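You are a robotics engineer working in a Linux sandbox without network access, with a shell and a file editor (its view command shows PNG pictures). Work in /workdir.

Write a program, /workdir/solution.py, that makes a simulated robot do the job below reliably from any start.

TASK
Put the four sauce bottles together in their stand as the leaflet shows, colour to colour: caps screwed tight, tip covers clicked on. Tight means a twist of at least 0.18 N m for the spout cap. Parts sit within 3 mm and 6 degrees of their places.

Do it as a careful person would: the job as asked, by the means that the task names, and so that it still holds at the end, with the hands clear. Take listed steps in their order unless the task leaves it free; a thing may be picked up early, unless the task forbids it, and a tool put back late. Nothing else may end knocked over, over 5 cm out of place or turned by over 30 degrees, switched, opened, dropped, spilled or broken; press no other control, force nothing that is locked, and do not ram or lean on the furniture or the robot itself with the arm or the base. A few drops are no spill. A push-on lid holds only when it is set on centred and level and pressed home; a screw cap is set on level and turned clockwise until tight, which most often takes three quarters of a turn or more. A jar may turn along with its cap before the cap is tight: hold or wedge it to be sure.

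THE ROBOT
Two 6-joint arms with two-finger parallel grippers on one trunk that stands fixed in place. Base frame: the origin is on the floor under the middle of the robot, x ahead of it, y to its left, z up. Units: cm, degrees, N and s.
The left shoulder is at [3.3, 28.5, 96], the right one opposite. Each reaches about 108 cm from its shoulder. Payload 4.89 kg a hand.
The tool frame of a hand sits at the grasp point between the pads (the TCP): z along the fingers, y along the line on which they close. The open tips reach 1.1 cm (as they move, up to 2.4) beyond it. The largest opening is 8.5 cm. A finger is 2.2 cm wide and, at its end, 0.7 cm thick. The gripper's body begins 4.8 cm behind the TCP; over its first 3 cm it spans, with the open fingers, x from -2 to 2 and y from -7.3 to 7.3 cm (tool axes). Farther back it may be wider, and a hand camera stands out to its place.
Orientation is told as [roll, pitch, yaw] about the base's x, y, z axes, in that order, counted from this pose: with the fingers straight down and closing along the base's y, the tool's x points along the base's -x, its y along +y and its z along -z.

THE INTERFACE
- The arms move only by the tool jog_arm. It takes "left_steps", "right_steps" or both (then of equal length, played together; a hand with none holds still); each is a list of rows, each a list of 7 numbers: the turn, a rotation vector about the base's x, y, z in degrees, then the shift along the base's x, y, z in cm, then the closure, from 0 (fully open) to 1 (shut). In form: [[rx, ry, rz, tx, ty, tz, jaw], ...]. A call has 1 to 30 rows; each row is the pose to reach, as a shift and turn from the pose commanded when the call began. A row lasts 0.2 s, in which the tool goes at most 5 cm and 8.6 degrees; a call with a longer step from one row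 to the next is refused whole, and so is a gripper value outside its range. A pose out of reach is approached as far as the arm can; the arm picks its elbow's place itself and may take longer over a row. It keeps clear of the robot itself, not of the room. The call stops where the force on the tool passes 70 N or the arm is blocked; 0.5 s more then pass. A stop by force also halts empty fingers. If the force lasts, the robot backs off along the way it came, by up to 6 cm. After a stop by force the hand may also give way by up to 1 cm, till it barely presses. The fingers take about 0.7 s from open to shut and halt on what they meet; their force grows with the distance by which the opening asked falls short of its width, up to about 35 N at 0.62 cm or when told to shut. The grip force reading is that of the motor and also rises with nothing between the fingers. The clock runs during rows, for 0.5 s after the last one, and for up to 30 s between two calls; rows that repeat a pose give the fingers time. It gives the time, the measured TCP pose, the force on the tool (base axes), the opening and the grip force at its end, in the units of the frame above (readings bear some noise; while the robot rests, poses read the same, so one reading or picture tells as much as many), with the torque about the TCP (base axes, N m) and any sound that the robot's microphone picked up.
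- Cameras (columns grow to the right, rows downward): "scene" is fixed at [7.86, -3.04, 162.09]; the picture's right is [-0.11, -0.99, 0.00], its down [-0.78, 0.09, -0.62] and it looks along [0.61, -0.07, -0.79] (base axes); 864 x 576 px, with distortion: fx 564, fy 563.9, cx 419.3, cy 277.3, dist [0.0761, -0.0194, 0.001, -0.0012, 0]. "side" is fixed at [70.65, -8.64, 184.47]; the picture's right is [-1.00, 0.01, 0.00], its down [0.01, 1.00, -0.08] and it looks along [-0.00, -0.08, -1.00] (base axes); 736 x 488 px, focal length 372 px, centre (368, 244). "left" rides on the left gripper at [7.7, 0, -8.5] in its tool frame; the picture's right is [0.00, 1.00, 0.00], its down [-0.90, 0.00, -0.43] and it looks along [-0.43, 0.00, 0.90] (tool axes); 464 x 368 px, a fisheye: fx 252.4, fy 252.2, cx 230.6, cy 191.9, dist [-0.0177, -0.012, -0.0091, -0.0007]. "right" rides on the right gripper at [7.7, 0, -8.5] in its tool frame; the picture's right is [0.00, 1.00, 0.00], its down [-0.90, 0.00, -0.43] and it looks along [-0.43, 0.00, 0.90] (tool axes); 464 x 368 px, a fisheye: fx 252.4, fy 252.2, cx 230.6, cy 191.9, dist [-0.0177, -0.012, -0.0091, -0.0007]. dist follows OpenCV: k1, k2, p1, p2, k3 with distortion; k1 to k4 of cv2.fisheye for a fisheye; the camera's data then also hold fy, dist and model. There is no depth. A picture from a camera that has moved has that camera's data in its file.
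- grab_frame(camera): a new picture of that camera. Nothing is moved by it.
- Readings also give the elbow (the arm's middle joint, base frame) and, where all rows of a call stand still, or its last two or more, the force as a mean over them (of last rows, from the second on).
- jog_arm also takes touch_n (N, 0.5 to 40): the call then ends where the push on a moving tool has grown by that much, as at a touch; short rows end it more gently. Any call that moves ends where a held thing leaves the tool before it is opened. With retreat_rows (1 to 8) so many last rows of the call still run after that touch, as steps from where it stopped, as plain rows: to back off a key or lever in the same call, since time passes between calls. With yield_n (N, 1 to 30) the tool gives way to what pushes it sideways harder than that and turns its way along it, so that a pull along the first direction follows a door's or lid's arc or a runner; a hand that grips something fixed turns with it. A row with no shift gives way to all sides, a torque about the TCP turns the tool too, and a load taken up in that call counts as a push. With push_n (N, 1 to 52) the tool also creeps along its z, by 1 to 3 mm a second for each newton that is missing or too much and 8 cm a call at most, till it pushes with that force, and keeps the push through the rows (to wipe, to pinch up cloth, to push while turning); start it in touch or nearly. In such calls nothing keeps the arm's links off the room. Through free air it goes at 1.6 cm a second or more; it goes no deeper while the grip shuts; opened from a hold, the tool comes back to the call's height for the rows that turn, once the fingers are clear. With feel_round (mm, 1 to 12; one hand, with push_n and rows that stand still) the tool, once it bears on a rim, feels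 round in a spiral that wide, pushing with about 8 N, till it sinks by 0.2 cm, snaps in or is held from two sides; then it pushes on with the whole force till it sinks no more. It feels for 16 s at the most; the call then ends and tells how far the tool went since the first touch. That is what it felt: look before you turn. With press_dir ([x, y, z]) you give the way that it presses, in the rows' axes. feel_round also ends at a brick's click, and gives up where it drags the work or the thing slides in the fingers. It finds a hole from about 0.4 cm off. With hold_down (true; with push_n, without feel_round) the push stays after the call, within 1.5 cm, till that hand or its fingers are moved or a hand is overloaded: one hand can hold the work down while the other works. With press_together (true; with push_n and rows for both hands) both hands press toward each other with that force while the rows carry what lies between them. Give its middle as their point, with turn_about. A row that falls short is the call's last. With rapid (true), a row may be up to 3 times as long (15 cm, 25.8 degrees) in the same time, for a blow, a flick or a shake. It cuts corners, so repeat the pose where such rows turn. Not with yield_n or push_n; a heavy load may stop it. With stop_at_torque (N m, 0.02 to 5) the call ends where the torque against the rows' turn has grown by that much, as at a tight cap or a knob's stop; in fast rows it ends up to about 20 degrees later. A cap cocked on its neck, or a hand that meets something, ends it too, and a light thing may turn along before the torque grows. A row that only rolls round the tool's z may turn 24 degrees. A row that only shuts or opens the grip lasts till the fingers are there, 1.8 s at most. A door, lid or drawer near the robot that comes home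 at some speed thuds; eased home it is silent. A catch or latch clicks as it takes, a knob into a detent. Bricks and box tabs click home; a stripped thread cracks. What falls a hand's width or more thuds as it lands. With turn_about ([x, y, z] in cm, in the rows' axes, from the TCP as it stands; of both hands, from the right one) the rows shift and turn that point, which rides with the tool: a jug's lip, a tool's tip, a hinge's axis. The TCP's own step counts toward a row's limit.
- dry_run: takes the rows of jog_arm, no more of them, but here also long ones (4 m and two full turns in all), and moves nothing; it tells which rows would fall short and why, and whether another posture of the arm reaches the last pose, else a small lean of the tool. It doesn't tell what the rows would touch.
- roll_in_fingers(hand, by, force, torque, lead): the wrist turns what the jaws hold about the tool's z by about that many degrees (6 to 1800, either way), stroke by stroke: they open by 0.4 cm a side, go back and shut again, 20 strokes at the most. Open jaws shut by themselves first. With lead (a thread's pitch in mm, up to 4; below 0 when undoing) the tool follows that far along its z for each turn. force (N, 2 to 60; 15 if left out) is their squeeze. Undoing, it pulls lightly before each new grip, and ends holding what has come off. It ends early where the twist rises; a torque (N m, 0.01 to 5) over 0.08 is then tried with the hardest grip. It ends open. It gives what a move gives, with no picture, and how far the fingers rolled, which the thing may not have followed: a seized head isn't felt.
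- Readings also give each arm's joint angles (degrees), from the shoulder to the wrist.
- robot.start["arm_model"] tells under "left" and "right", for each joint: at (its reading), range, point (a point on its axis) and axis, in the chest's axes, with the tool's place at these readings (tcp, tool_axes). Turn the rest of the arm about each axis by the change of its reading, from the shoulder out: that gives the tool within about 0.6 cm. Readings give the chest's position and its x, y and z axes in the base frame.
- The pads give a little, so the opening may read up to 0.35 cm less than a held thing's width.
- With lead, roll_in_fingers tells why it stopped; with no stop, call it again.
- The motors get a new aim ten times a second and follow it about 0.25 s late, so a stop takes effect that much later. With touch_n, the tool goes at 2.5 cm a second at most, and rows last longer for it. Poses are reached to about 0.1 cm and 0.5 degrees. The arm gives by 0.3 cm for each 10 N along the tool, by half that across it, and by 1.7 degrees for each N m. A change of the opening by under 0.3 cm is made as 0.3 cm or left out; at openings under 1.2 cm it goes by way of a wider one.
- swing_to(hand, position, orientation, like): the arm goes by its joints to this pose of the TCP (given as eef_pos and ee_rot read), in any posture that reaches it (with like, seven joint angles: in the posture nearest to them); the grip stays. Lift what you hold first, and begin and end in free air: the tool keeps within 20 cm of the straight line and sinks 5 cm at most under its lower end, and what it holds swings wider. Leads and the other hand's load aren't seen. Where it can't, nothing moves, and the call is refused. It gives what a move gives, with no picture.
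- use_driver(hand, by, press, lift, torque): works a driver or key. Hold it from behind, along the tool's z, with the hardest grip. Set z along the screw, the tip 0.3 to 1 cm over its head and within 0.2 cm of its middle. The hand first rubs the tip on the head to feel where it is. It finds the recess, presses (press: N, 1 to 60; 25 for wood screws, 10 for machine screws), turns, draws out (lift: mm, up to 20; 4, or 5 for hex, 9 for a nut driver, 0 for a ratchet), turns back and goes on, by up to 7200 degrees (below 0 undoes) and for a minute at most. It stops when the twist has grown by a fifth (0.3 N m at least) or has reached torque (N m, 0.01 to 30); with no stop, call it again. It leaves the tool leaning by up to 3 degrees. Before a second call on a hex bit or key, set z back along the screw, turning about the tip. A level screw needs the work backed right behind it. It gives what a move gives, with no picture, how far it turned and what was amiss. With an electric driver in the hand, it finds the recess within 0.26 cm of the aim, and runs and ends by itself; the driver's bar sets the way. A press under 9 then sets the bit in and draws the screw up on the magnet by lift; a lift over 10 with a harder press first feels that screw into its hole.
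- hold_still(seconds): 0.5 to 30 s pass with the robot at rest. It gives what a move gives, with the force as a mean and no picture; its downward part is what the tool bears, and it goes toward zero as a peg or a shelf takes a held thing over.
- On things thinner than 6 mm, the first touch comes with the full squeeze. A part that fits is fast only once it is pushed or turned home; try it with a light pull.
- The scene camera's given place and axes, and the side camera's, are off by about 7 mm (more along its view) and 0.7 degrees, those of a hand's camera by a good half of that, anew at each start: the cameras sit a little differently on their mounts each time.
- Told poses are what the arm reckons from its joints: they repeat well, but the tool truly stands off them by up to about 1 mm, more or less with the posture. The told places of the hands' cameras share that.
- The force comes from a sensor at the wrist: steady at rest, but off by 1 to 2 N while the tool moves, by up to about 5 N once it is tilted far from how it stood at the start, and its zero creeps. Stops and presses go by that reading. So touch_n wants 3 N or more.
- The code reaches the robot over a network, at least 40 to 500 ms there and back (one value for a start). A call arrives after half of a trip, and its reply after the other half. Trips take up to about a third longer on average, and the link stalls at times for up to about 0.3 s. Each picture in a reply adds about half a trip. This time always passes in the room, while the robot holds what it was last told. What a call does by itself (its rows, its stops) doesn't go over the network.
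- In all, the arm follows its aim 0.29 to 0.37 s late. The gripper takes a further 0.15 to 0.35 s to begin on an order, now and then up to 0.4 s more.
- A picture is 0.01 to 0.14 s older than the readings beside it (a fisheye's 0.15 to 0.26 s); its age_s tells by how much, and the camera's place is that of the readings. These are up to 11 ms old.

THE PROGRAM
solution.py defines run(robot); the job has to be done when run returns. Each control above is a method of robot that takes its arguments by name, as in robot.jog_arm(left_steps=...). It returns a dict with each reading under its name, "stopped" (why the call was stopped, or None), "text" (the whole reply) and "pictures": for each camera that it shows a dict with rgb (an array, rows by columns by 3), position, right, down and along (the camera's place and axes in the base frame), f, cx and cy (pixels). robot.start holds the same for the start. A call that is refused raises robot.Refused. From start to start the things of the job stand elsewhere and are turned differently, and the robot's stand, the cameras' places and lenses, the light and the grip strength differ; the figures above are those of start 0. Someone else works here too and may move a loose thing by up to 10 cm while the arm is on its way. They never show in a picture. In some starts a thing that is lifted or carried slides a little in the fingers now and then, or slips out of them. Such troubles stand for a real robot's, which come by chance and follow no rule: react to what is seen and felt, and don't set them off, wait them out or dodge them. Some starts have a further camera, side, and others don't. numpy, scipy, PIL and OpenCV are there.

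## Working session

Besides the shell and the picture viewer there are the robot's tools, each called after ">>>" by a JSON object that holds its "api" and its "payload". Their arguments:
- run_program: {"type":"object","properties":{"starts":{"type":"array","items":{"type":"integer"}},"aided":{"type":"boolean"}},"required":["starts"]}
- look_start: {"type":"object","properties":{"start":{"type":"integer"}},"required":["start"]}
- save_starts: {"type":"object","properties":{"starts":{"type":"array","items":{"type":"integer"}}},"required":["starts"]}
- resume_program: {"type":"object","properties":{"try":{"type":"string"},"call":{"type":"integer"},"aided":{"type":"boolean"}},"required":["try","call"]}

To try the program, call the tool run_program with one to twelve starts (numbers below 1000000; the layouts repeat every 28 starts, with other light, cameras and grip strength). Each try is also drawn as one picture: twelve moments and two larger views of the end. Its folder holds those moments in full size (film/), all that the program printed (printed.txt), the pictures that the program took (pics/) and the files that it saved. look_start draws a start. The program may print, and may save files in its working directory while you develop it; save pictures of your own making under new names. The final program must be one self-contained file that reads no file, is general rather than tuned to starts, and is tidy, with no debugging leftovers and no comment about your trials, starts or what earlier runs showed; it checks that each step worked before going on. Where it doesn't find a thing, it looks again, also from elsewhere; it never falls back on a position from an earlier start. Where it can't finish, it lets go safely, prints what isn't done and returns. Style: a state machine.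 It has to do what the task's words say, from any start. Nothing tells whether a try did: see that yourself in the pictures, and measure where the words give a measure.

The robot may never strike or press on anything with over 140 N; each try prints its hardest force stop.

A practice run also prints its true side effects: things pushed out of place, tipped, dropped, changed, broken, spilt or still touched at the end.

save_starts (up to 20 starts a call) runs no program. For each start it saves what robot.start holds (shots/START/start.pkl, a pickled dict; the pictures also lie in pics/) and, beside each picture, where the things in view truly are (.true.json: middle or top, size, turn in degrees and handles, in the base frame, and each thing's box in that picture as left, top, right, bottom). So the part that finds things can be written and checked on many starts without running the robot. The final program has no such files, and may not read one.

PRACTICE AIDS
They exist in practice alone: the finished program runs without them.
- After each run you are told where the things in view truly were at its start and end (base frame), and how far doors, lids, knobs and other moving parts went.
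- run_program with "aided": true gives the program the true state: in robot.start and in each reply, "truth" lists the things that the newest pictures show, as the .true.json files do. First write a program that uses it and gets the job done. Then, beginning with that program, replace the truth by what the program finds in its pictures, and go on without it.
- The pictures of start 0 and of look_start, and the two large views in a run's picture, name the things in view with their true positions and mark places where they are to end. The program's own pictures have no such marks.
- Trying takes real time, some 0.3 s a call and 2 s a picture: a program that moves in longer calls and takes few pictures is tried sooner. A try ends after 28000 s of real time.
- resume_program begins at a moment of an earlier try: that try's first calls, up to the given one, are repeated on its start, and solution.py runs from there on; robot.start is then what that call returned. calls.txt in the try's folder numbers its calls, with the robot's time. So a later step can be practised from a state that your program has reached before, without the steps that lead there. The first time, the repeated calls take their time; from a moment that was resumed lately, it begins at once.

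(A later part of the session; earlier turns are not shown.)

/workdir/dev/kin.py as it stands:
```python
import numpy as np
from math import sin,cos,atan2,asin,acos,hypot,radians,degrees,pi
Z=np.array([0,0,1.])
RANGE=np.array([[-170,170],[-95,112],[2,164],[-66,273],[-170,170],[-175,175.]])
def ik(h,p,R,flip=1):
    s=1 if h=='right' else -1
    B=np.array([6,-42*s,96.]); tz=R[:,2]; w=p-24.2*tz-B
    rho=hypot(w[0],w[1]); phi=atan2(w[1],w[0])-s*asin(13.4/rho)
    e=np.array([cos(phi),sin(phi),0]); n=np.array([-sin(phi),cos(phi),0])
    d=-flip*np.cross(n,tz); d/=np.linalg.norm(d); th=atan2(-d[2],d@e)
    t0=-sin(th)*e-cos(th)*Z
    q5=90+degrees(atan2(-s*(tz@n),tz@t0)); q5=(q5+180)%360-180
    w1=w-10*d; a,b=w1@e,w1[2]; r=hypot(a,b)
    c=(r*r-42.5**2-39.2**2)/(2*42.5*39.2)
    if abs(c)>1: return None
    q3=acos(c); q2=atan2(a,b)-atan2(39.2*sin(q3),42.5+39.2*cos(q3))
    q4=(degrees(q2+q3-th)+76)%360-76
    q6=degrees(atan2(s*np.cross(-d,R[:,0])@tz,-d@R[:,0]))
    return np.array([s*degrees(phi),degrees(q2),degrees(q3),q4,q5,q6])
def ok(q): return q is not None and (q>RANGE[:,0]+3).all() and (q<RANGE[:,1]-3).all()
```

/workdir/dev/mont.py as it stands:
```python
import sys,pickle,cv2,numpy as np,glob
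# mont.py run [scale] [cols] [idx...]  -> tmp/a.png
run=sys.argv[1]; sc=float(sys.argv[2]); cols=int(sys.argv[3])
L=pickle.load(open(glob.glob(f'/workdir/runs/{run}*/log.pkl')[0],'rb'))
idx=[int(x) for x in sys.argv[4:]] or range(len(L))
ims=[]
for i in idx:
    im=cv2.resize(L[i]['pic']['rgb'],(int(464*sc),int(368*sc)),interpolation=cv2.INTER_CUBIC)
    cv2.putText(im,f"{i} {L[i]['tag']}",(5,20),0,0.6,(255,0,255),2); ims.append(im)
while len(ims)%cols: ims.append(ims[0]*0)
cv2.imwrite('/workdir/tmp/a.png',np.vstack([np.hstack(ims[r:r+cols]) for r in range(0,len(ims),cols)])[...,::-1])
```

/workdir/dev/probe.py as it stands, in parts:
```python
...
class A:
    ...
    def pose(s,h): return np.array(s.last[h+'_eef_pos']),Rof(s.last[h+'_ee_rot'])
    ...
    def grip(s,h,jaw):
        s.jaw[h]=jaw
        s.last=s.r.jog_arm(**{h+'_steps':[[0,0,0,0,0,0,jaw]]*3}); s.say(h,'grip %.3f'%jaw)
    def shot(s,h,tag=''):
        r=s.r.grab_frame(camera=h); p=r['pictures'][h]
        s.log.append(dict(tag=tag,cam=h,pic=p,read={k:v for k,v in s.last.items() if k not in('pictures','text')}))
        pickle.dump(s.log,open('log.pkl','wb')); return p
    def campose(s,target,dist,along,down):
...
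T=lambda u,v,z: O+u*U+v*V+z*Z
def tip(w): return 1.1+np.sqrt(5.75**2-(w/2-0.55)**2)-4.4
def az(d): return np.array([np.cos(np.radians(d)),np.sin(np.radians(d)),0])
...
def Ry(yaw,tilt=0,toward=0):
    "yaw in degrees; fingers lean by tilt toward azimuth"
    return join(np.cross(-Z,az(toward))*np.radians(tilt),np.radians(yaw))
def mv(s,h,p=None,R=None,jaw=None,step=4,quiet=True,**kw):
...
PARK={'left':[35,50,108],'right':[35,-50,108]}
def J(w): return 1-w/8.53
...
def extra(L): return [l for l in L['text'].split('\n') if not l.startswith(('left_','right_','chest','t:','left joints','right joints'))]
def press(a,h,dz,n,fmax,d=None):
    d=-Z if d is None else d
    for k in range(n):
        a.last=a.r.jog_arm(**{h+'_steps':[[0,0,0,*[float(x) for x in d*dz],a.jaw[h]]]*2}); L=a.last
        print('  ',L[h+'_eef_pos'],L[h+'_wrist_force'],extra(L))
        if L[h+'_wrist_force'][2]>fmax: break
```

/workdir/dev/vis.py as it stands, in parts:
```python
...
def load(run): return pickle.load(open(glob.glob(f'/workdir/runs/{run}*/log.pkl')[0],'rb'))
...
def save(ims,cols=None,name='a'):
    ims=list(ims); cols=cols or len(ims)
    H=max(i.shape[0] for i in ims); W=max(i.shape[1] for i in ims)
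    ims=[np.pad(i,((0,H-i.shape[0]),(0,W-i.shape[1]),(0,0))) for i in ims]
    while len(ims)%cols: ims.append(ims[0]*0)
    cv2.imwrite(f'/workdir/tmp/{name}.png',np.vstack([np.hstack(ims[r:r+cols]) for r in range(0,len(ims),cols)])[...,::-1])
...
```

>>> {"api": "resume_program", "payload": {"try": "019_start0", "call": 374}}

```text
start 0: the program ran to its end; ended at 572 s after 18 calls; force stops 0; side effects: sauce caramel cap is still touched; picture: runs/021_start0/film.png
truly, at the start (base frame, cm): bottle stand middle [66.0, -7.0, 74.4], turned -45.0 degrees; chocolate bottle middle [46.9, 17.7, 79.1], turned -45.0 degrees; neck seal middle [38.0, 16.0, 73.6], turned -45.0 degrees; drip valve middle [62.1, -25.6, 73.0], turned 165.0 degrees; caramel bottle middle [64.9, 8.7, 78.5], turned 49.0 degrees; neck seal middle [44.4, 9.6, 73.6], turned -45.0 degrees; drip valve middle [86.5, -27.5, 73.6], turned -45.0 degrees; berry bottle middle [53.5, -15.3, 78.5], turned 121.0 degrees; neck seal middle [36.6, 8.2, 73.6], turned -45.0 degrees; drip valve middle [76.3, -43.0, 73.0], turned -115.0 degrees; mint bottle middle [51.2, -5.9, 78.5], turned -128.0 degrees; neck seal middle [43.7, 1.8, 73.6], turned -45.0 degrees; drip valve middle [94.5, -45.8, 73.0], turned -3.0 degrees; spout cap middle [100.8, -42.3, 73.7], turned -49.0 degrees; tip cover middle [70.1, -36.2, 72.7], turned 132.0 degrees; spout cap middle [96.0, -26.4, 75.3], turned -45.0 degrees
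truly, at the end (base frame, cm): bottle stand middle [66.5, -6.9, 74.4], turned -47.0 degrees; chocolate bottle middle [59.8, 1.5, 79.5], turned -47.0 degrees; neck seal middle [74.0, -14.3, 85.6], turned -53.0 degrees; drip valve middle [59.8, 1.5, 86.3], turned 163.0 degrees; caramel bottle middle [65.0, -4.1, 79.8], turned -115.0 degrees; neck seal middle [59.9, 1.4, 84.4], turned -47.0 degrees; berry bottle middle [69.5, -8.9, 79.5], turned 119.0 degrees; neck seal middle [69.6, -8.9, 84.4], turned -48.0 degrees; drip valve middle [69.5, -8.8, 86.3], turned -118.0 degrees; mint bottle middle [74.2, -14.2, 79.5], turned -126.0 degrees; neck seal middle [65.3, -4.4, 84.7], turned 146.0 degrees; drip valve middle [94.5, -45.8, 73.0], turned -3.0 degrees; spout cap middle [100.8, -42.3, 73.7], turned -49.0 degrees; tip cover middle [70.1, -36.2, 72.7], turned 132.0 degrees; spout cap middle [65.6, -4.7, 87.6], turned 102.0 degrees; tip cover middle [110.0, -30.9, 72.7], turned 118.0 degrees
grip 0.297 right [64.16, -3.94, 88.02] [-0.1, 0.2, 45.1] F [0.3, 0.2, -0.3] T [-0.05, 0.05, 0.02] open 5.97 0.0 None 549.5 []
grip 1.000 right [64.04, -3.92, 87.26] [-0.1, 0.2, 45.1] F [-0.1, 0.6, 0.0] T [-0.13, -0.01, 0.01] open 4.47 34.6 None 552.7 []
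lean [64.77, -4.63, 87.34] [4.7, 0.3, 45.2] [-1.8, 1.6, 2.6] [-0.38, -0.22, 0.06] None
shift [64.78, -4.73, 87.31] [5.2, 0.0, 45.3] [-2.9, 2.7, 3.3] [-0.39, -0.16, 0.04] None
shift [64.92, -4.74, 87.34] [6.3, 0.3, 45.2] [-6.6, 4.1, 9.7] [-0.38, -0.17, 0.06] None
shift [64.96, -4.8, 87.34] [6.8, 0.0, 45.3] [-7.5, 6.6, 3.5] [-0.47, -0.14, 0.08] None
turn 0.28 [64.97, -4.78, 87.31] [7.3, 0.5, 40.6] [-5.6, 7.4, 3.1] [-0.18, -0.26, 0.28] None
turn 0.25 [64.98, -4.78, 87.34] [7.1, 1.1, 35.7] [-7.0, 7.3, 2.3] [-0.2, -0.22, 0.25] None
turn 0.33 [64.98, -4.78, 87.35] [7.1, 1.5, 30.8] [-7.1, 7.3, 2.8] [-0.24, -0.21, 0.34] None
turn 0.26 [64.93, -4.78, 87.35] [6.8, 2.3, 25.6] [-8.3, 7.0, 4.1] [-0.29, -0.16, 0.27] None
turn 0.30 [64.96, -4.77, 87.35] [6.8, 2.6, 20.9] [-7.8, 7.3, 3.9] [-0.24, -0.19, 0.31] None
turn 0.36 [64.95, -4.78, 87.37] [6.7, 3.1, 16.0] [-6.3, 8.0, 4.0] [0.01, -0.15, 0.35] None
turn 0.40 [64.95, -4.77, 87.38] [6.6, 3.7, 11.1] [-5.9, 8.0, 3.4] [0.14, -0.13, 0.38] None
turn 0.30 [65.0, -4.73, 87.39] [6.4, 4.4, 5.8] [-4.9, 8.3, 2.7] [0.1, -0.08, 0.29] None
turn 0.30 [65.03, -4.71, 87.4] [6.1, 5.0, 0.9] [-3.5, 9.4, 3.2] [0.12, 0.01, 0.29] None
turn 0.50 [65.07, -4.68, 87.41] [5.6, 5.1, -3.7] [-3.8, 11.4, 3.2] [0.03, -0.06, 0.5] None
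```

```bash
cd /workdir; cat > solution.py <<'E'
import sys; sys.path.insert(0,'/workdir/dev')
from probe import *
def run(robot):
    a=A(robot); h='right'; a.jaw[h]=1; l='left'
    n=np.array([64.1,-3.93,87.6])
    def pr(t=''):
        L=a.last; print(t,L['left_eef_pos'][2],L['left_ee_rot'][2],L['left_wrist_force'],L['left_wrist_torque'][2],L['right_wrist_force'],L['stopped'],extra(L))
    a.grip(h,J(6)); a.mv(h,n+Z*8,Ry(45),jaw=J(5.8))
    R=Ry(45,62,45); c=n*[1,1,0]+Z*79.8-V*1.2
    a.mv(h,n-V*14+Z*8,Ry(45,30,45)); a.mv(h,c-R[:,2]*7,R); a.shot(h,'before'); a.mv(h,c,R,step=1,touch_n=5); a.grip(h,J(4.6)); a.shot(h,'hold')
    a.mv(l,n+Z*12,Ry(-30),jaw=J(5.6)); a.mv(l,n,Ry(-30),touch_n=5); a.shot(l,'over'); a.shot('scene')
    for rep in range(5):
        a.grip(l,1)
        a.last=robot.jog_arm(left_steps=[[0,0,-10*i,0,0,-0.0077*i,1] for i in range(1,7)],stop_at_torque=0.06); pr('stroke')
        if a.last['stopped']: break
        a.grip(l,J(5.6)); a.mv(l,n-Z*0.05*(rep+1),Ry(-30))
    for k in range(24):
        a.last=robot.jog_arm(left_steps=[[0,0,-2.5,0,0,0,1]]*3); pr('turn')
        if a.last['left_wrist_torque'][2]>0.45: break
    a.shot(h,'turned')
E
```

```text
(no output)
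```

>>> {"api": "resume_program", "payload": {"try": "018_start0", "call": 340}}

```text
start 0: the program ran to its end; ended at 543 s after 35 calls; force stops 0; side effects: sauce caramel is still touched; sauce caramel cap is still touched; picture: runs/022_start0/film.png
truly, at the start (base frame, cm): bottle stand middle [66.0, -7.0, 74.4], turned -45.0 degrees; chocolate bottle middle [46.9, 17.7, 79.1], turned -45.0 degrees; neck seal middle [38.0, 16.0, 73.6], turned -45.0 degrees; drip valve middle [62.1, -25.6, 73.0], turned 165.0 degrees; caramel bottle middle [64.9, 8.7, 78.5], turned 49.0 degrees; neck seal middle [44.4, 9.6, 73.6], turned -45.0 degrees; drip valve middle [86.5, -27.5, 73.6], turned -45.0 degrees; berry bottle middle [53.5, -15.3, 78.5], turned 121.0 degrees; neck seal middle [36.6, 8.2, 73.6], turned -45.0 degrees; drip valve middle [76.3, -43.0, 73.0], turned -115.0 degrees; mint bottle middle [51.2, -5.9, 78.5], turned -128.0 degrees; neck seal middle [43.7, 1.8, 73.6], turned -45.0 degrees; drip valve middle [94.5, -45.8, 73.0], turned -3.0 degrees; spout cap middle [100.8, -42.3, 73.7], turned -49.0 degrees; tip cover middle [70.1, -36.2, 72.7], turned 132.0 degrees; spout cap middle [96.0, -26.4, 75.3], turned -45.0 degrees
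truly, at the end (base frame, cm): bottle stand middle [66.0, -7.0, 74.4], turned -45.0 degrees; chocolate bottle middle [59.0, 1.1, 79.5], turned -45.0 degrees; neck seal middle [73.8, -14.1, 85.6], turned -51.0 degrees; drip valve middle [59.0, 1.2, 86.3], turned 165.0 degrees; caramel bottle middle [64.1, -4.0, 79.5], turned 22.0 degrees; neck seal middle [59.1, 1.1, 84.4], turned -45.0 degrees; berry bottle middle [69.1, -8.8, 79.5], turned 121.0 degrees; neck seal middle [69.2, -8.9, 84.4], turned -45.0 degrees; drip valve middle [69.1, -8.8, 86.3], turned -116.0 degrees; mint bottle middle [74.0, -14.0, 79.5], turned -124.0 degrees; neck seal middle [64.1, -4.0, 84.5], turned -76.0 degrees; drip valve middle [94.5, -45.8, 73.0], turned -3.0 degrees; spout cap middle [100.8, -42.3, 73.7], turned -49.0 degrees; spout cap middle [64.1, -4.0, 87.5], turned -74.0 degrees; tip cover middle [110.0, -30.9, 72.7], turned 118.0 degrees; spout cap middle [81.6, -1.9, 74.2], turned -13.0 degrees
grip 0.297 right [64.07, -3.93, 88.07] [-0.2, -0.2, 44.9] F [0.1, 0.0, -0.3] T [-0.03, 0.02, -0.02] open 6.0 0.0 None 479.9 []
grip 0.461 right [63.3, -4.8, 79.85] [-0.3, -62.1, 45.4] F [3.6, 1.4, -1.3] T [0.03, 0.13, 0.22] open 4.76 5.4 None 489.9 []
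grip 1.000 left [64.14, -3.94, 87.61] [0.0, 0.1, -29.9] F [-0.5, -0.6, -0.4] T [0.16, -0.02, 0.0] open 4.47 34.3 None 501.5 []
stroke 87.57 -90.0 [-0.8, -0.8, 0.8] 0.0 [4.0, 1.4, -1.2] None []
grip 0.343 left [64.14, -3.93, 87.57] [0.0, 0.2, -90.0] F [-0.8, -0.8, 0.7] T [0.11, -0.09, 0.01] open 5.57 0.1 None 505.9 []
grip 1.000 left [64.1, -3.92, 87.54] [-0.2, 0.0, -30.0] F [0.3, -0.7, -0.2] T [0.1, 0.02, 0.01] open 4.41 34.5 None 510.5 []
stroke 87.51 -89.8 [-0.4, -0.9, 0.5] 0.03 [3.9, 1.4, -1.2] None []
grip 0.343 left [64.15, -3.91, 87.51] [-0.2, 0.1, -89.9] F [-0.5, -0.8, 0.4] T [0.1, -0.05, 0.0] open 5.63 0.0 None 514.9 []
grip 1.000 left [64.1, -3.91, 87.5] [0.1, -0.1, -30.3] F [-0.6, 0.5, -0.1] T [0.06, -0.07, 0.01] open 4.47 35.2 None 518.9 []
stroke 87.45 -90.0 [1.6, 1.2, 0.3] 0.03 [2.6, 0.6, -1.0] None []
grip 0.343 left [64.02, -3.9, 87.44] [-0.1, -0.2, -90.0] F [0.2, -0.5, 0.4] T [0.06, 0.06, 0.0] open 5.57 0.1 None 523.3 []
grip 1.000 left [64.09, -3.91, 87.45] [0.0, -0.2, -30.2] F [-0.2, -0.7, 0.1] T [0.09, -0.04, -0.01] open 4.47 34.5 None 527.3 []
stroke 87.4 -90.2 [-0.1, -0.2, 0.2] 0.03 [3.3, 1.1, -1.1] None []
grip 0.343 left [64.11, -3.91, 87.4] [0.0, -0.1, -90.2] F [-0.5, -0.5, -0.1] T [0.05, -0.07, 0.01] open 5.57 0.0 None 531.7 []
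grip 1.000 left [64.11, -3.97, 87.4] [0.0, -0.1, -30.1] F [-0.3, -0.7, -0.1] T [0.09, -0.03, 0.01] open 4.41 34.8 None 535.9 []
stroke 87.38 -54.2 [-0.3, -0.1, -0.1] -0.03 [3.9, 1.2, -1.4] stopped in row 3 (left hand): the torque grew by the amount asked; the commanded pose is now the measured one ['stopped in row 3 (left hand): the torque grew by the amount asked; the commanded pose is now the measured one']
turn 87.38 -56.1 [-0.4, -1.0, 0.3] 0.18 [4.2, 2.1, -1.1] None []
turn 87.38 -58.2 [-1.1, -1.7, 0.0] 0.35 [4.3, 2.2, -1.2] None []
turn 87.37 -60.6 [-0.3, -1.5, 0.2] 0.39 [4.3, 1.7, -1.2] None []
turn 87.37 -63.2 [-0.1, -1.8, -0.4] 0.5 [3.7, 2.7, -1.4] None []
```

```bash
cd /workdir; ls runs/022_start0 runs/022_start0/film; python dev/mont.py 022 1.0 3
```

```text
runs/022_start0:
calls.txt
film
film.png
log.pkl
pics
printed.txt
solution.py

runs/022_start0/film:
00_478s.png
01_478s.png
02_500s.png
03_500s.png
04_500s.png
05_500s.png
06_527s.png
07_527s.png
08_527s.png
09_527s.png
10_543s.png
11_543s.png
```

View /workdir/runs/022_start0/film.png

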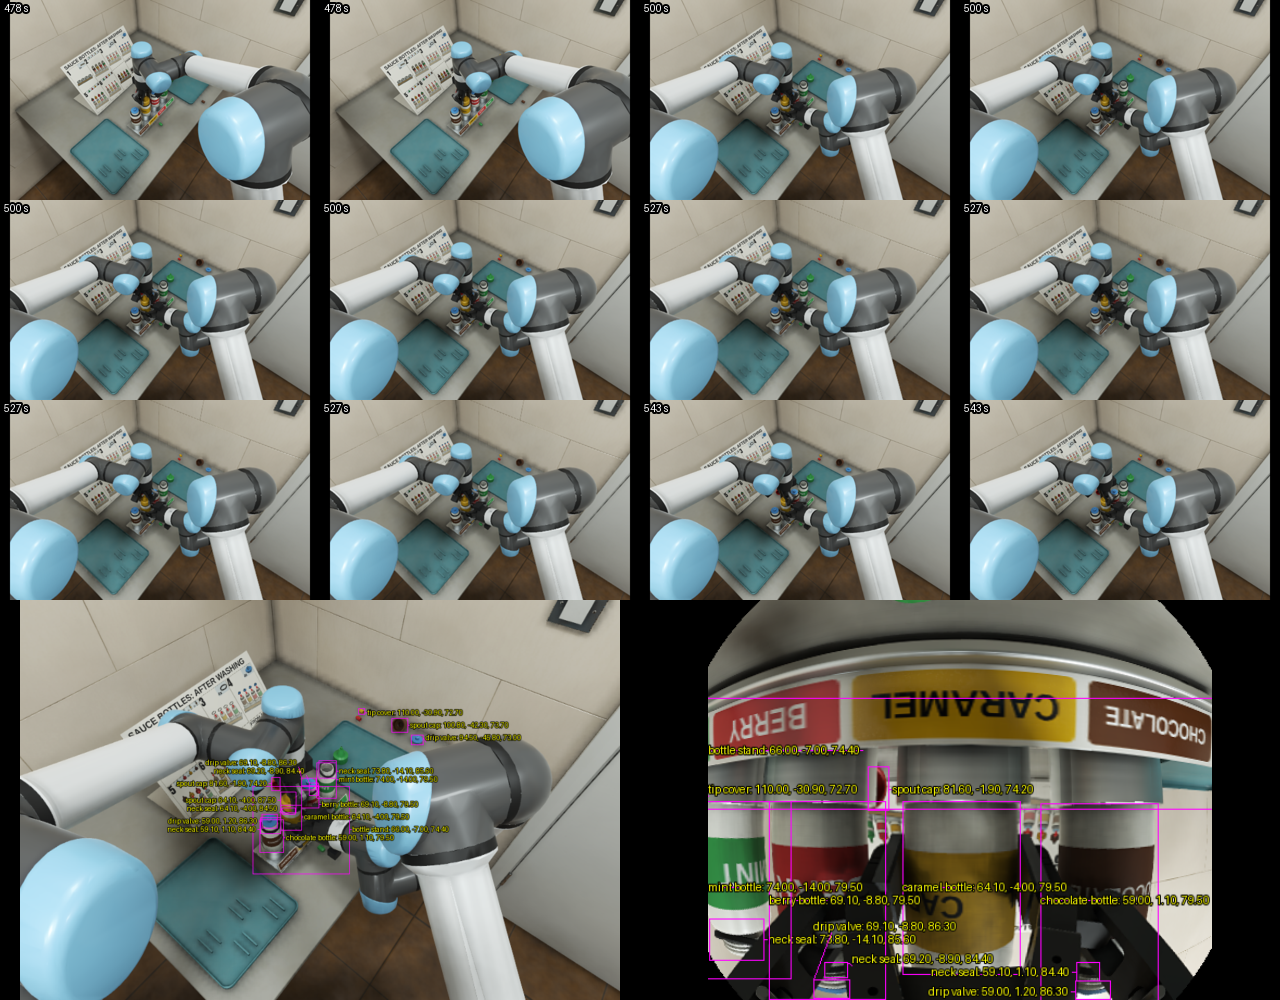

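View /workdir/tmp/a.png

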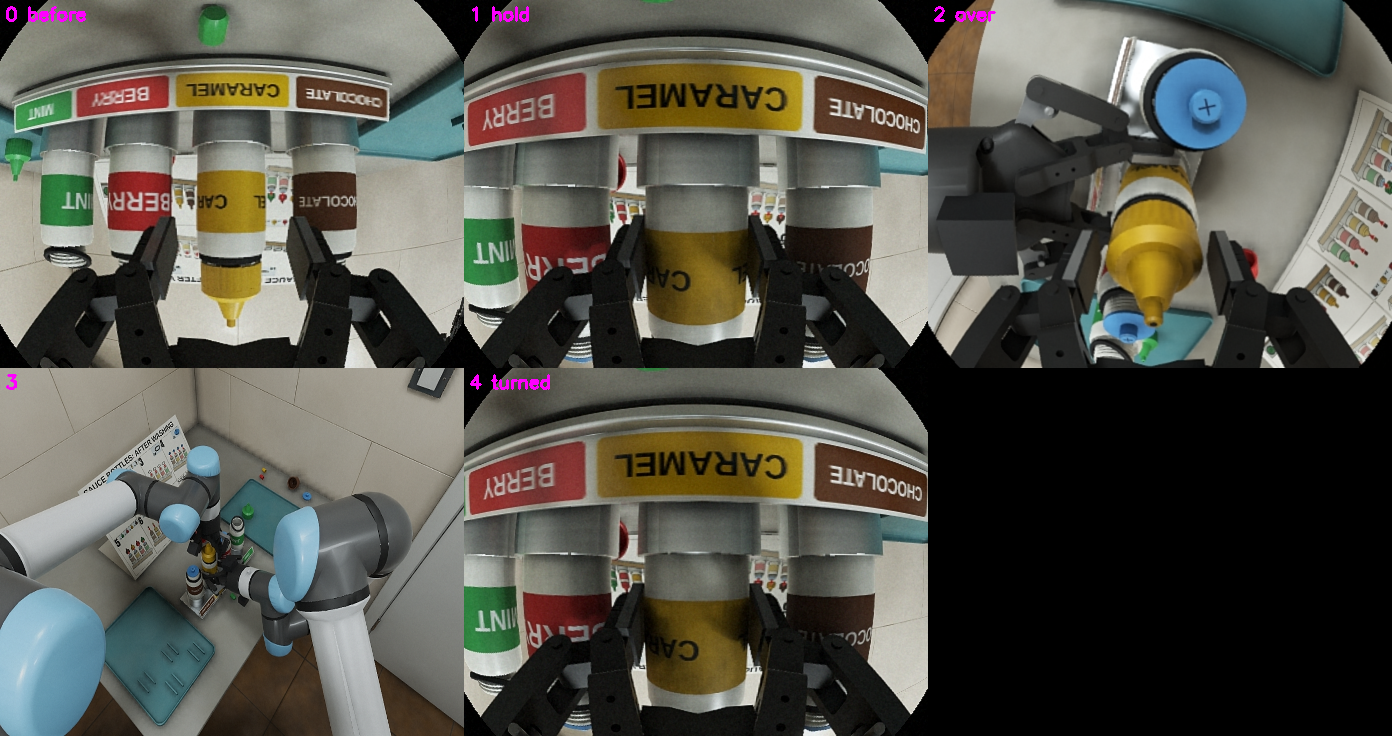

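```bash
cd /workdir; tail -1 runs/022_start0/calls.txt; cat > solution.py <<'E'
import sys; sys.path.insert(0,'/workdir/dev')
from probe import *
def run(robot):
    a=A(robot); h='right'; l='left'; a.jaw[h]=J(4.6); a.jaw[l]=1
    a.grip(l,J(5.6)); a.mv(l,a.pose(l)[0]+Z*12); a.mv(l,PARK[l],Ry(0))
    a.grip(h,J(5.8)); p,R=a.pose(h); a.mv(h,p-R[:,2]*8); a.mv(h,[60,-25,98],Ry(42),jaw=J(3))
    c=np.array([70.1,-36.2,72.7]); ax=az(42)
    R=Ry(42,45,222); print(R.round(2))
    corner=c+ax*0.1; corner[2]=72.15
    g=corner+R[:,0]*1.1-R[:,2]*tip(1.4)
    a.mv(h,g+Z*20,R); a.mv(h,g+Z*3,R); a.shot(h,'pre'); a.mv(h,g,R,touch_n=4,quiet=False); a.shot(h,'at'); a.grip(h,1); a.shot(h,'grip'); a.mv(h,g+Z*22,R); a.shot(h,'held')
    off=R.T@(c-g); print(off, R.T@ax)
    R2=Ry(45,45,45); print(R2@R.T@ax)
    t=np.array([64.1,-4.0,90.25])
    a.mv(h,t+Z*6-V*10,R2); a.mv(h,t+Z*1.4-R2@off,R2); a.shot(h,'above')
    a.mv(l,*a.campose(t,14,U*0.9-V*0.2-Z*0.35,-Z)) if 0 else None
    press(a,h,0.2,16,25)
    a.shot(h,'down')
    a.grip(h,J(3)); a.shot(h,'open'); a.mv(h,a.pose(h)[0]+Z*3); a.shot(h,'after')
E
```

```text
375 543.4 s grab_frame
```

>>> {"api": "resume_program", "payload": {"try": "022_start0", "call": 375}}

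```text
start 0: the program ran to its end; ended at 592 s after 39 calls; force stops 0; side effects: none; picture: runs/023_start0/film.png
truly, at the start (base frame, cm): bottle stand middle [66.0, -7.0, 74.4], turned -45.0 degrees; chocolate bottle middle [46.9, 17.7, 79.1], turned -45.0 degrees; neck seal middle [38.0, 16.0, 73.6], turned -45.0 degrees; drip valve middle [62.1, -25.6, 73.0], turned 165.0 degrees; caramel bottle middle [64.9, 8.7, 78.5], turned 49.0 degrees; neck seal middle [44.4, 9.6, 73.6], turned -45.0 degrees; drip valve middle [86.5, -27.5, 73.6], turned -45.0 degrees; berry bottle middle [53.5, -15.3, 78.5], turned 121.0 degrees; neck seal middle [36.6, 8.2, 73.6], turned -45.0 degrees; drip valve middle [76.3, -43.0, 73.0], turned -115.0 degrees; mint bottle middle [51.2, -5.9, 78.5], turned -128.0 degrees; neck seal middle [43.7, 1.8, 73.6], turned -45.0 degrees; drip valve middle [94.5, -45.8, 73.0], turned -3.0 degrees; spout cap middle [100.8, -42.3, 73.7], turned -49.0 degrees; tip cover middle [70.1, -36.2, 72.7], turned 132.0 degrees; spout cap middle [96.0, -26.4, 75.3], turned -45.0 degrees
truly, at the end (base frame, cm): bottle stand middle [66.0, -7.0, 74.4], turned -45.0 degrees; chocolate bottle middle [59.0, 1.1, 79.5], turned -45.0 degrees; neck seal middle [73.8, -14.1, 85.6], turned -51.0 degrees; drip valve middle [59.0, 1.2, 86.3], turned 165.0 degrees; caramel bottle middle [64.1, -4.0, 79.5], turned 23.0 degrees; neck seal middle [59.1, 1.1, 84.4], turned -45.0 degrees; berry bottle middle [69.1, -8.8, 79.5], turned 121.0 degrees; neck seal middle [69.2, -8.9, 84.4], turned -45.0 degrees; drip valve middle [69.1, -8.8, 86.3], turned -116.0 degrees; mint bottle middle [74.0, -14.0, 79.5], turned -124.0 degrees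; neck seal middle [64.1, -4.0, 84.4], turned -75.0 degrees; drip valve middle [94.5, -45.8, 73.0], turned -3.0 degrees; spout cap middle [100.8, -42.3, 73.7], turned -49.0 degrees; tip cover middle [64.1, -4.0, 90.2], turned -158.0 degrees; spout cap middle [64.1, -4.0, 87.4], turned -73.0 degrees; tip cover middle [110.0, -30.9, 72.7], turned 118.0 degrees
grip 0.343 left [64.15, -3.98, 87.36] [-0.2, 0.0, -63.7] F [-0.6, -0.1, -0.4] T [0.01, -0.08, 0.0] open 5.63 0.1 None 545.1 []
grip 0.320 right [63.28, -4.8, 79.82] [-0.1, -62.2, 45.3] F [3.9, 1.6, -1.1] T [0.0, 0.16, 0.22] open 5.89 0.0 None 552.2 []
[[-0.53 -0.67 -0.53]
 [-0.47  0.74 -0.47]
 [ 0.71 -0.   -0.71]]
[ 70.88 -35.5   74.66] right [70.94, -35.43, 74.7] [0.3, 45.4, 42.1] F [-1.4, -0.6, -0.4] T [-0.03, -0.05, 0.08] open 2.96 0.0 None 561.8 []
grip 1.000 right [70.94, -35.46, 74.68] [0.8, 45.0, 42.4] F [-1.4, -0.8, -0.2] T [0.0, -0.06, 0.06] open 1.36 35.3 None 563.6 []
[-6.40380592e-01 -1.04643575e-14  2.12984509e+00] [-7.07106781e-01 -8.25327924e-17 -7.07106781e-01]
[-7.56576452e-17 -7.66174820e-17  1.00000000e+00]
   [62.77, -5.42, 92.45] [2.8, 1.1, -0.4] []
   [62.78, -5.42, 92.28] [2.8, 1.2, -0.7] []
   [62.78, -5.43, 92.08] [3.1, 1.1, -0.1] []
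   [62.77, -5.43, 91.89] [2.7, 1.4, -0.7] []
   [62.77, -5.4, 91.67] [2.8, 1.1, -0.5] []
   [62.76, -5.42, 91.47] [2.4, 0.7, -0.9] []
   [62.78, -5.43, 91.38] [2.7, 1.3, 2.1] []
   [62.77, -5.44, 91.37] [2.5, 1.4, 5.4] []
   [62.77, -5.41, 91.35] [2.6, 1.6, 9.3] []
   [62.77, -5.41, 91.34] [2.2, 1.3, 11.7] []
   [62.78, -5.38, 91.07] [2.4, 1.4, 10.6] []
   [62.79, -5.39, 91.0] [1.7, 1.1, 14.0] []
   [62.79, -5.38, 90.95] [1.4, 0.8, 16.3] []
   [62.79, -5.39, 90.88] [1.4, 1.3, 18.7] []
   [62.75, -5.36, 90.8] [1.2, 1.6, 21.7] []
   [62.75, -5.38, 90.54] [1.3, 2.4, 20.5] ['heard: snap']
grip 0.648 right [62.72, -5.37, 90.48] [-0.5, -46.4, 45.2] F [2.8, 1.1, -0.6] T [-0.07, 0.2, 0.13] open 2.99 0.0 None 590.4 []
```

```bash
cd /workdir; python dev/mont.py 023 1.0 4
```

```text
(no output)
```

View /workdir/tmp/a.png

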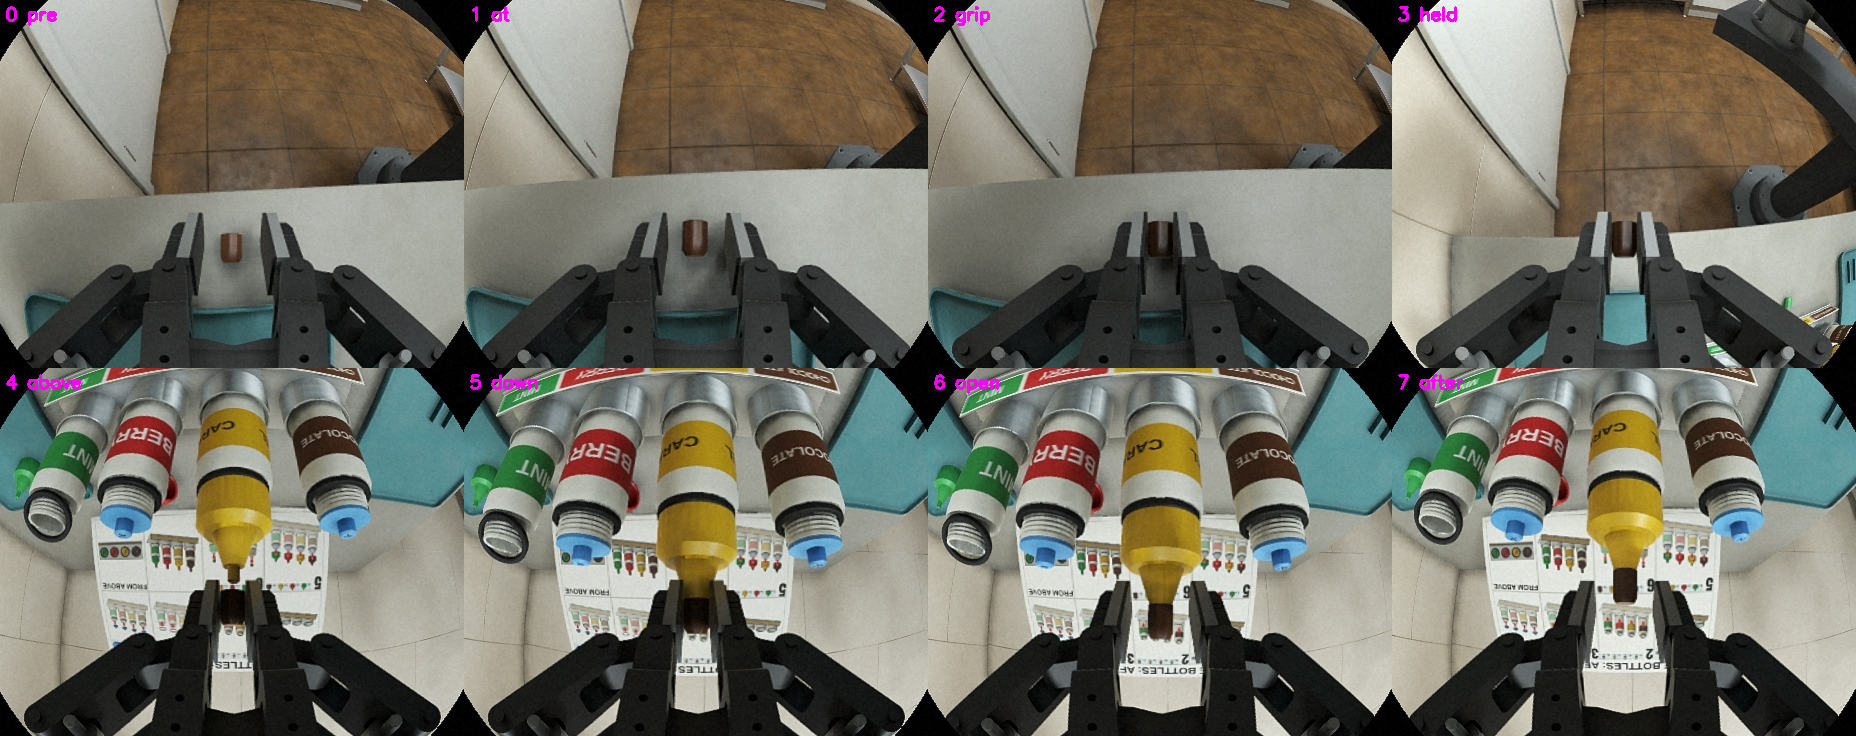

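```bash
cd /workdir; python - <<'E'
import pickle,numpy as np
for s in range(0,28,2):
    d=pickle.load(open(f'shots/{s}/start.pkl','rb'))
    print(s,d['left_eef_pos'],d['left_ee_rot'],d['right_eef_pos'],d['right_ee_rot'],d['chest position'],list(d['pictures']))
E
cat > solution.py <<'E'
import sys; sys.path.insert(0,'/workdir/dev')
from probe import *
import json
def run(robot):
    a=A(robot); log=[]
    st=[t for t in robot.start['truth'] if 'stand' in t['name']][0]
    O=np.array([*st['centre'][:2],72]); y=st['yaw']; U=az(y); V=az(y+90)
    def shot(h,tag):
        r=robot.grab_frame(camera=h)
        log.append(dict(tag=tag,cam=h,pic=r['pictures'][h],truth=r.get('truth'),read={k:v for k,v in a.last.items() if k not in('pictures','text','truth')}))
    for h in('left','right'):
        p=a.pose(h)[0]; a.mv(h,[p[0],p[1],110],Ry(0)); a.mv(h,[30,55 if h=='left' else -55,112],Ry(0))
    shot('scene','parked')
    for h,views in(('left',[(-30,-2,0,10),(-12,4,-25,10),(-28,12,-50,10)]),('right',[(-8,-8,10,10),(12,-4,0,10),(30,-8,-20,5),(26,2,-45,0)])):
        for u,v,yaw,t in views:
            try: a.mv(h,O+u*U+v*V+Z*37,Ry(y+90+yaw,t,y+270+yaw))
            except Exception as e: print(e); continue
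            a.last=robot.jog_arm(**{h+'_steps':[[0]*7]}); shot(h,f'{u} {v}')
        a.mv(h,[30,55 if h=='left' else -55,112],Ry(0))
    pickle.dump(log,open('log.pkl','wb')); pickle.dump(robot.start['truth'],open('truth.pkl','wb'))
E
```

```text
0 [65.61, 16.48, 102.72] [0.0, -0.1, 0.0] [53.11, -33.27, 101.63] [0.0, 0.0, 0.0] [-0.01, 0.01, 96.01] ['scene', 'right', 'left', 'side']
2 [57.84, 24.02, 98.73] [0.0, 0.0, 0.0] [59.81, -16.77, 100.12] [0.0, 0.0, 0.0] [-0.0, -0.01, 96.0] ['scene', 'right', 'left', 'side']
4 [54.59, 12.6, 102.78] [0.0, 0.0, 0.0] [52.33, -33.52, 102.55] [0.0, 0.0, 0.0] [0.0, 0.01, 95.99] ['scene', 'right', 'left', 'side']
6 [53.81, 15.69, 105.3] [0.0, 0.0, 0.0] [58.18, -25.49, 102.1] [0.0, 0.0, 0.0] [0.02, -0.0, 95.99] ['scene', 'right', 'left', 'side']
8 [65.66, 20.04, 106.26] [0.0, -0.1, -0.1] [67.74, -40.71, 99.86] [0.1, 0.0, -0.1] [-0.01, -0.01, 96.0] ['scene', 'right', 'left', 'side']
10 [55.94, 3.87, 107.43] [0.0, 0.0, 0.0] [53.99, -39.65, 106.76] [-0.1, 0.1, 0.0] [0.0, 0.01, 96.0] ['scene', 'right', 'left', 'side']
12 [61.48, 18.4, 99.37] [0.0, -0.1, 0.0] [68.1, -32.92, 104.89] [0.0, 0.0, 0.0] [0.0, -0.01, 95.99] ['scene', 'right', 'left', 'side']
14 [54.57, 12.61, 98.56] [0.0, 0.0, -0.2] [59.95, -43.73, 103.7] [0.0, 0.0, 0.0] [-0.01, 0.0, 96.0] ['scene', 'right', 'left', 'side']
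16 [54.65, 12.52, 102.68] [0.1, 0.0, -0.1] [59.5, -39.49, 106.58] [0.0, 0.0, -0.1] [-0.01, -0.0, 95.99] ['scene', 'right', 'left', 'side']
18 [54.1, 14.73, 103.73] [0.0, 0.0, 0.0] [53.11, -30.88, 106.25] [0.0, -0.1, 0.0] [0.0, -0.02, 95.99] ['scene', 'right', 'left', 'side']
20 [59.54, 27.09, 97.31] [0.0, 0.0, 0.0] [70.09, -25.67, 97.21] [0.0, 0.0, 0.0] [0.0, 0.01, 95.99] ['scene', 'right', 'left', 'side']
22 [61.51, 17.23, 102.07] [0.0, -0.2, 0.0] [55.84, -35.64, 102.74] [0.0, 0.0, 0.0] [-0.01, -0.0, 95.99] ['scene', 'right', 'left', 'side']
24 [67.07, 36.07, 101.97] [-0.1, -0.1, 0.0] [58.74, -20.73, 103.91] [0.0, 0.0, 0.0] [-0.02, 0.01, 95.99] ['scene', 'right', 'left', 'side']
26 [66.89, 28.27, 105.97] [0.0, 0.0, 0.0] [59.54, -21.57, 98.5] [0.0, 0.0, 0.0] [-0.02, 0.01, 96.0] ['scene', 'right', 'left', 'side']
```

>>> {"api": "run_program", "payload": {"starts": [1,5], "aided": true}}

```text
start 1: the program ran to its end; ended at 33 s after 19 calls; force stops 0; side effects: none; picture: runs/024_start1/film.png
truly, at the start (base frame, cm): bottle stand middle [72.6, 8.2, 74.4], turned -48.0 degrees; chocolate bottle middle [54.0, 31.9, 79.1], turned -45.0 degrees; neck seal middle [45.1, 30.1, 73.6], turned -45.0 degrees; drip valve middle [90.5, -34.0, 73.0], turned -66.0 degrees; caramel bottle middle [63.8, 31.7, 79.1], turned 30.0 degrees; neck seal middle [51.5, 23.7, 73.6], turned -45.0 degrees; drip valve middle [95.0, -11.4, 73.6], turned -45.0 degrees; berry bottle middle [72.6, 24.3, 78.5], turned -144.0 degrees; neck seal middle [43.7, 22.3, 73.6], turned -45.0 degrees; drip valve middle [70.1, -9.9, 73.0], turned 79.0 degrees; mint bottle middle [64.9, 50.7, 78.5], turned -89.0 degrees; neck seal middle [50.8, 16.0, 73.6], turned -45.0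 degrees; drip valve middle [75.1, -13.3, 73.0], turned 149.0 degrees; spout cap middle [88.6, 14.4, 73.7], turned -78.0 degrees; tip cover middle [83.9, -24.8, 72.7], turned -28.0 degrees; spout cap middle [104.6, -10.3, 75.3], turned -45.0 degrees
truly, at the end (base frame, cm): bottle stand middle [72.6, 8.2, 74.4], turned -48.0 degrees; chocolate bottle middle [54.0, 31.9, 79.1], turned -45.0 degrees; neck seal middle [45.1, 30.1, 73.6], turned -45.0 degrees; drip valve middle [90.5, -34.0, 73.0], turned -66.0 degrees; caramel bottle middle [63.8, 31.7, 79.1], turned 30.0 degrees; neck seal middle [51.5, 23.7, 73.6], turned -45.0 degrees; drip valve middle [95.0, -11.4, 73.6], turned -45.0 degrees; berry bottle middle [72.6, 24.3, 78.5], turned -144.0 degrees; neck seal middle [43.7, 22.3, 73.6], turned -45.0 degrees; drip valve middle [70.1, -9.9, 73.0], turned 79.0 degrees; mint bottle middle [64.9, 50.7, 78.5], turned -89.0 degrees; neck seal middle [50.8, 16.0, 73.6], turned -45.0 degrees; drip valve middle [75.1, -13.3, 73.0], turned 149.0 degrees; spout cap middle [88.6, 14.4, 73.7], turned -78.0 degrees; tip cover middle [83.9, -24.8, 72.7], turned -28.0 degrees; spout cap middle [104.6, -10.3, 75.3], turned -45.0 degrees
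no path right [ 77.65698797  -3.39426033 109.        ] None
no path right [ 86.72875959 -19.44738962 109.        ] None
no path right [ 91.48368542  -9.78350425 109.        ] None

start 5: the program ran to its end; ended at 36 s after 22 calls; force stops 0; side effects: none; picture: runs/024_start5/film.png
truly, at the start (base frame, cm): bottle stand middle [75.7, -11.1, 74.4], turned -45.0 degrees; chocolate bottle middle [57.5, 14.2, 79.1], turned -45.0 degrees; neck seal middle [48.7, 12.4, 73.6], turned -45.0 degrees; drip valve middle [96.8, -55.5, 73.0], turned 78.0 degrees; caramel bottle middle [59.5, 22.8, 79.1], turned -45.0 degrees; neck seal middle [55.0, 6.1, 73.6], turned -45.0 degrees; drip valve middle [97.1, -31.1, 73.6], turned -45.0 degrees; berry bottle middle [65.7, -19.8, 78.5], turned -94.0 degrees; neck seal middle [47.2, 4.7, 73.6], turned -45.0 degrees; drip valve middle [76.7, -27.6, 73.0], turned 51.0 degrees; mint bottle middle [79.9, 1.8, 78.5], turned 141.0 degrees; neck seal middle [54.3, -1.7, 73.6], turned -45.0 degrees; drip valve middle [97.4, -37.8, 73.6], turned -45.0 degrees; spout cap middle [105.9, -22.2, 75.3], turned -45.0 degrees; tip cover middle [76.0, -32.9, 72.7], turned 53.0 degrees; spout cap middle [105.0, -48.3, 74.2], turned 162.0 degrees
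truly, at the end (base frame, cm): bottle stand middle [75.7, -11.1, 74.4], turned -45.0 degrees; chocolate bottle middle [57.5, 14.2, 79.1], turned -45.0 degrees; neck seal middle [48.7, 12.4, 73.6], turned -45.0 degrees; drip valve middle [96.8, -55.5, 73.0], turned 78.0 degrees; caramel bottle middle [59.5, 22.8, 79.1], turned -45.0 degrees; neck seal middle [55.0, 6.1, 73.6], turned -45.0 degrees; drip valve middle [97.1, -31.1, 73.6], turned -45.0 degrees; berry bottle middle [65.7, -19.8, 78.5], turned -94.0 degrees; neck seal middle [47.2, 4.7, 73.6], turned -45.0 degrees; drip valve middle [76.7, -27.6, 73.0], turned 51.0 degrees; mint bottle middle [79.9, 1.8, 78.5], turned 141.0 degrees; neck seal middle [54.3, -1.7, 73.6], turned -45.0 degrees; drip valve middle [97.4, -37.8, 73.6], turned -45.0 degrees; spout cap middle [105.9, -22.2, 75.3], turned -45.0 degrees; tip cover middle [76.0, -32.9, 72.7], turned 53.0 degrees; spout cap middle [105.0, -48.3, 74.2], turned 162.0 degrees
no path right [ 91.25634919 -37.97005769 109.        ] None
no path right [ 95.49898987 -28.07056275 109.        ] None
```

```bash
cd /workdir; python - <<'E'
import sys; sys.path.insert(0,'dev')
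from vis import *
L=pickle.load(open('runs/024_start5/log.pkl','rb'))
save([cv2.resize(L[0]['pic']['rgb'],(552,368))[:,44:508]]+[e['pic']['rgb'] for e in L[1:]],3)
print(L[1]['truth'][:3], [len(e['truth']) for e in L])
for e in L: print([t['name'] for t in e['truth']])
E
```

```text
[{'name': 'bottle stand', 'centre': [75.7, -11.1, 74.4], 'size': [28.8, 10.0, 4.8], 'yaw': -45.0, 'tilt': 0, 'foot_top_z': [72.0, 76.8]}, {'name': 'chocolate bottle', 'centre': [57.5, 14.2, 79.1], 'size': [5.0, 5.0, 13.0], 'yaw': -45.0, 'tilt': 0, 'foot_top_z': [72.6, 85.6]}, {'name': 'neck seal', 'centre': [48.7, 12.4, 73.6], 'size': [4.6, 4.6, 0.5], 'yaw': -45.0, 'tilt': 0, 'foot_top_z': [73.4, 73.9]}] [16, 16, 16, 16, 16, 16]
['bottle stand', 'chocolate bottle', 'neck seal', 'drip valve', 'caramel bottle', 'neck seal', 'drip valve', 'berry bottle', 'neck seal', 'drip valve', 'mint bottle', 'neck seal', 'drip valve', 'spout cap', 'tip cover', 'spout cap']
['bottle stand', 'chocolate bottle', 'neck seal', 'drip valve', 'caramel bottle', 'neck seal', 'drip valve', 'berry bottle', 'neck seal', 'drip valve', 'mint bottle', 'neck seal', 'drip valve', 'spout cap', 'tip cover', 'spout cap']
['bottle stand', 'chocolate bottle', 'neck seal', 'drip valve', 'caramel bottle', 'neck seal', 'drip valve', 'berry bottle', 'neck seal', 'drip valve', 'mint bottle', 'neck seal', 'drip valve', 'spout cap', 'tip cover', 'spout cap']
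['bottle stand', 'chocolate bottle', 'neck seal', 'drip valve', 'caramel bottle', 'neck seal', 'drip valve', 'berry bottle', 'neck seal', 'drip valve', 'mint bottle', 'neck seal', 'drip valve', 'spout cap', 'tip cover', 'spout cap']
['bottle stand', 'chocolate bottle', 'neck seal', 'drip valve', 'caramel bottle', 'neck seal', 'drip valve', 'berry bottle', 'neck seal', 'drip valve', 'mint bottle', 'neck seal', 'drip valve', 'spout cap', 'tip cover', 'spout cap']
['bottle stand', 'chocolate bottle', 'neck seal', 'drip valve', 'caramel bottle', 'neck seal', 'drip valve', 'berry bottle', 'neck seal', 'drip valve', 'mint bottle', 'neck seal', 'drip valve', 'spout cap', 'tip cover', 'spout cap']
```

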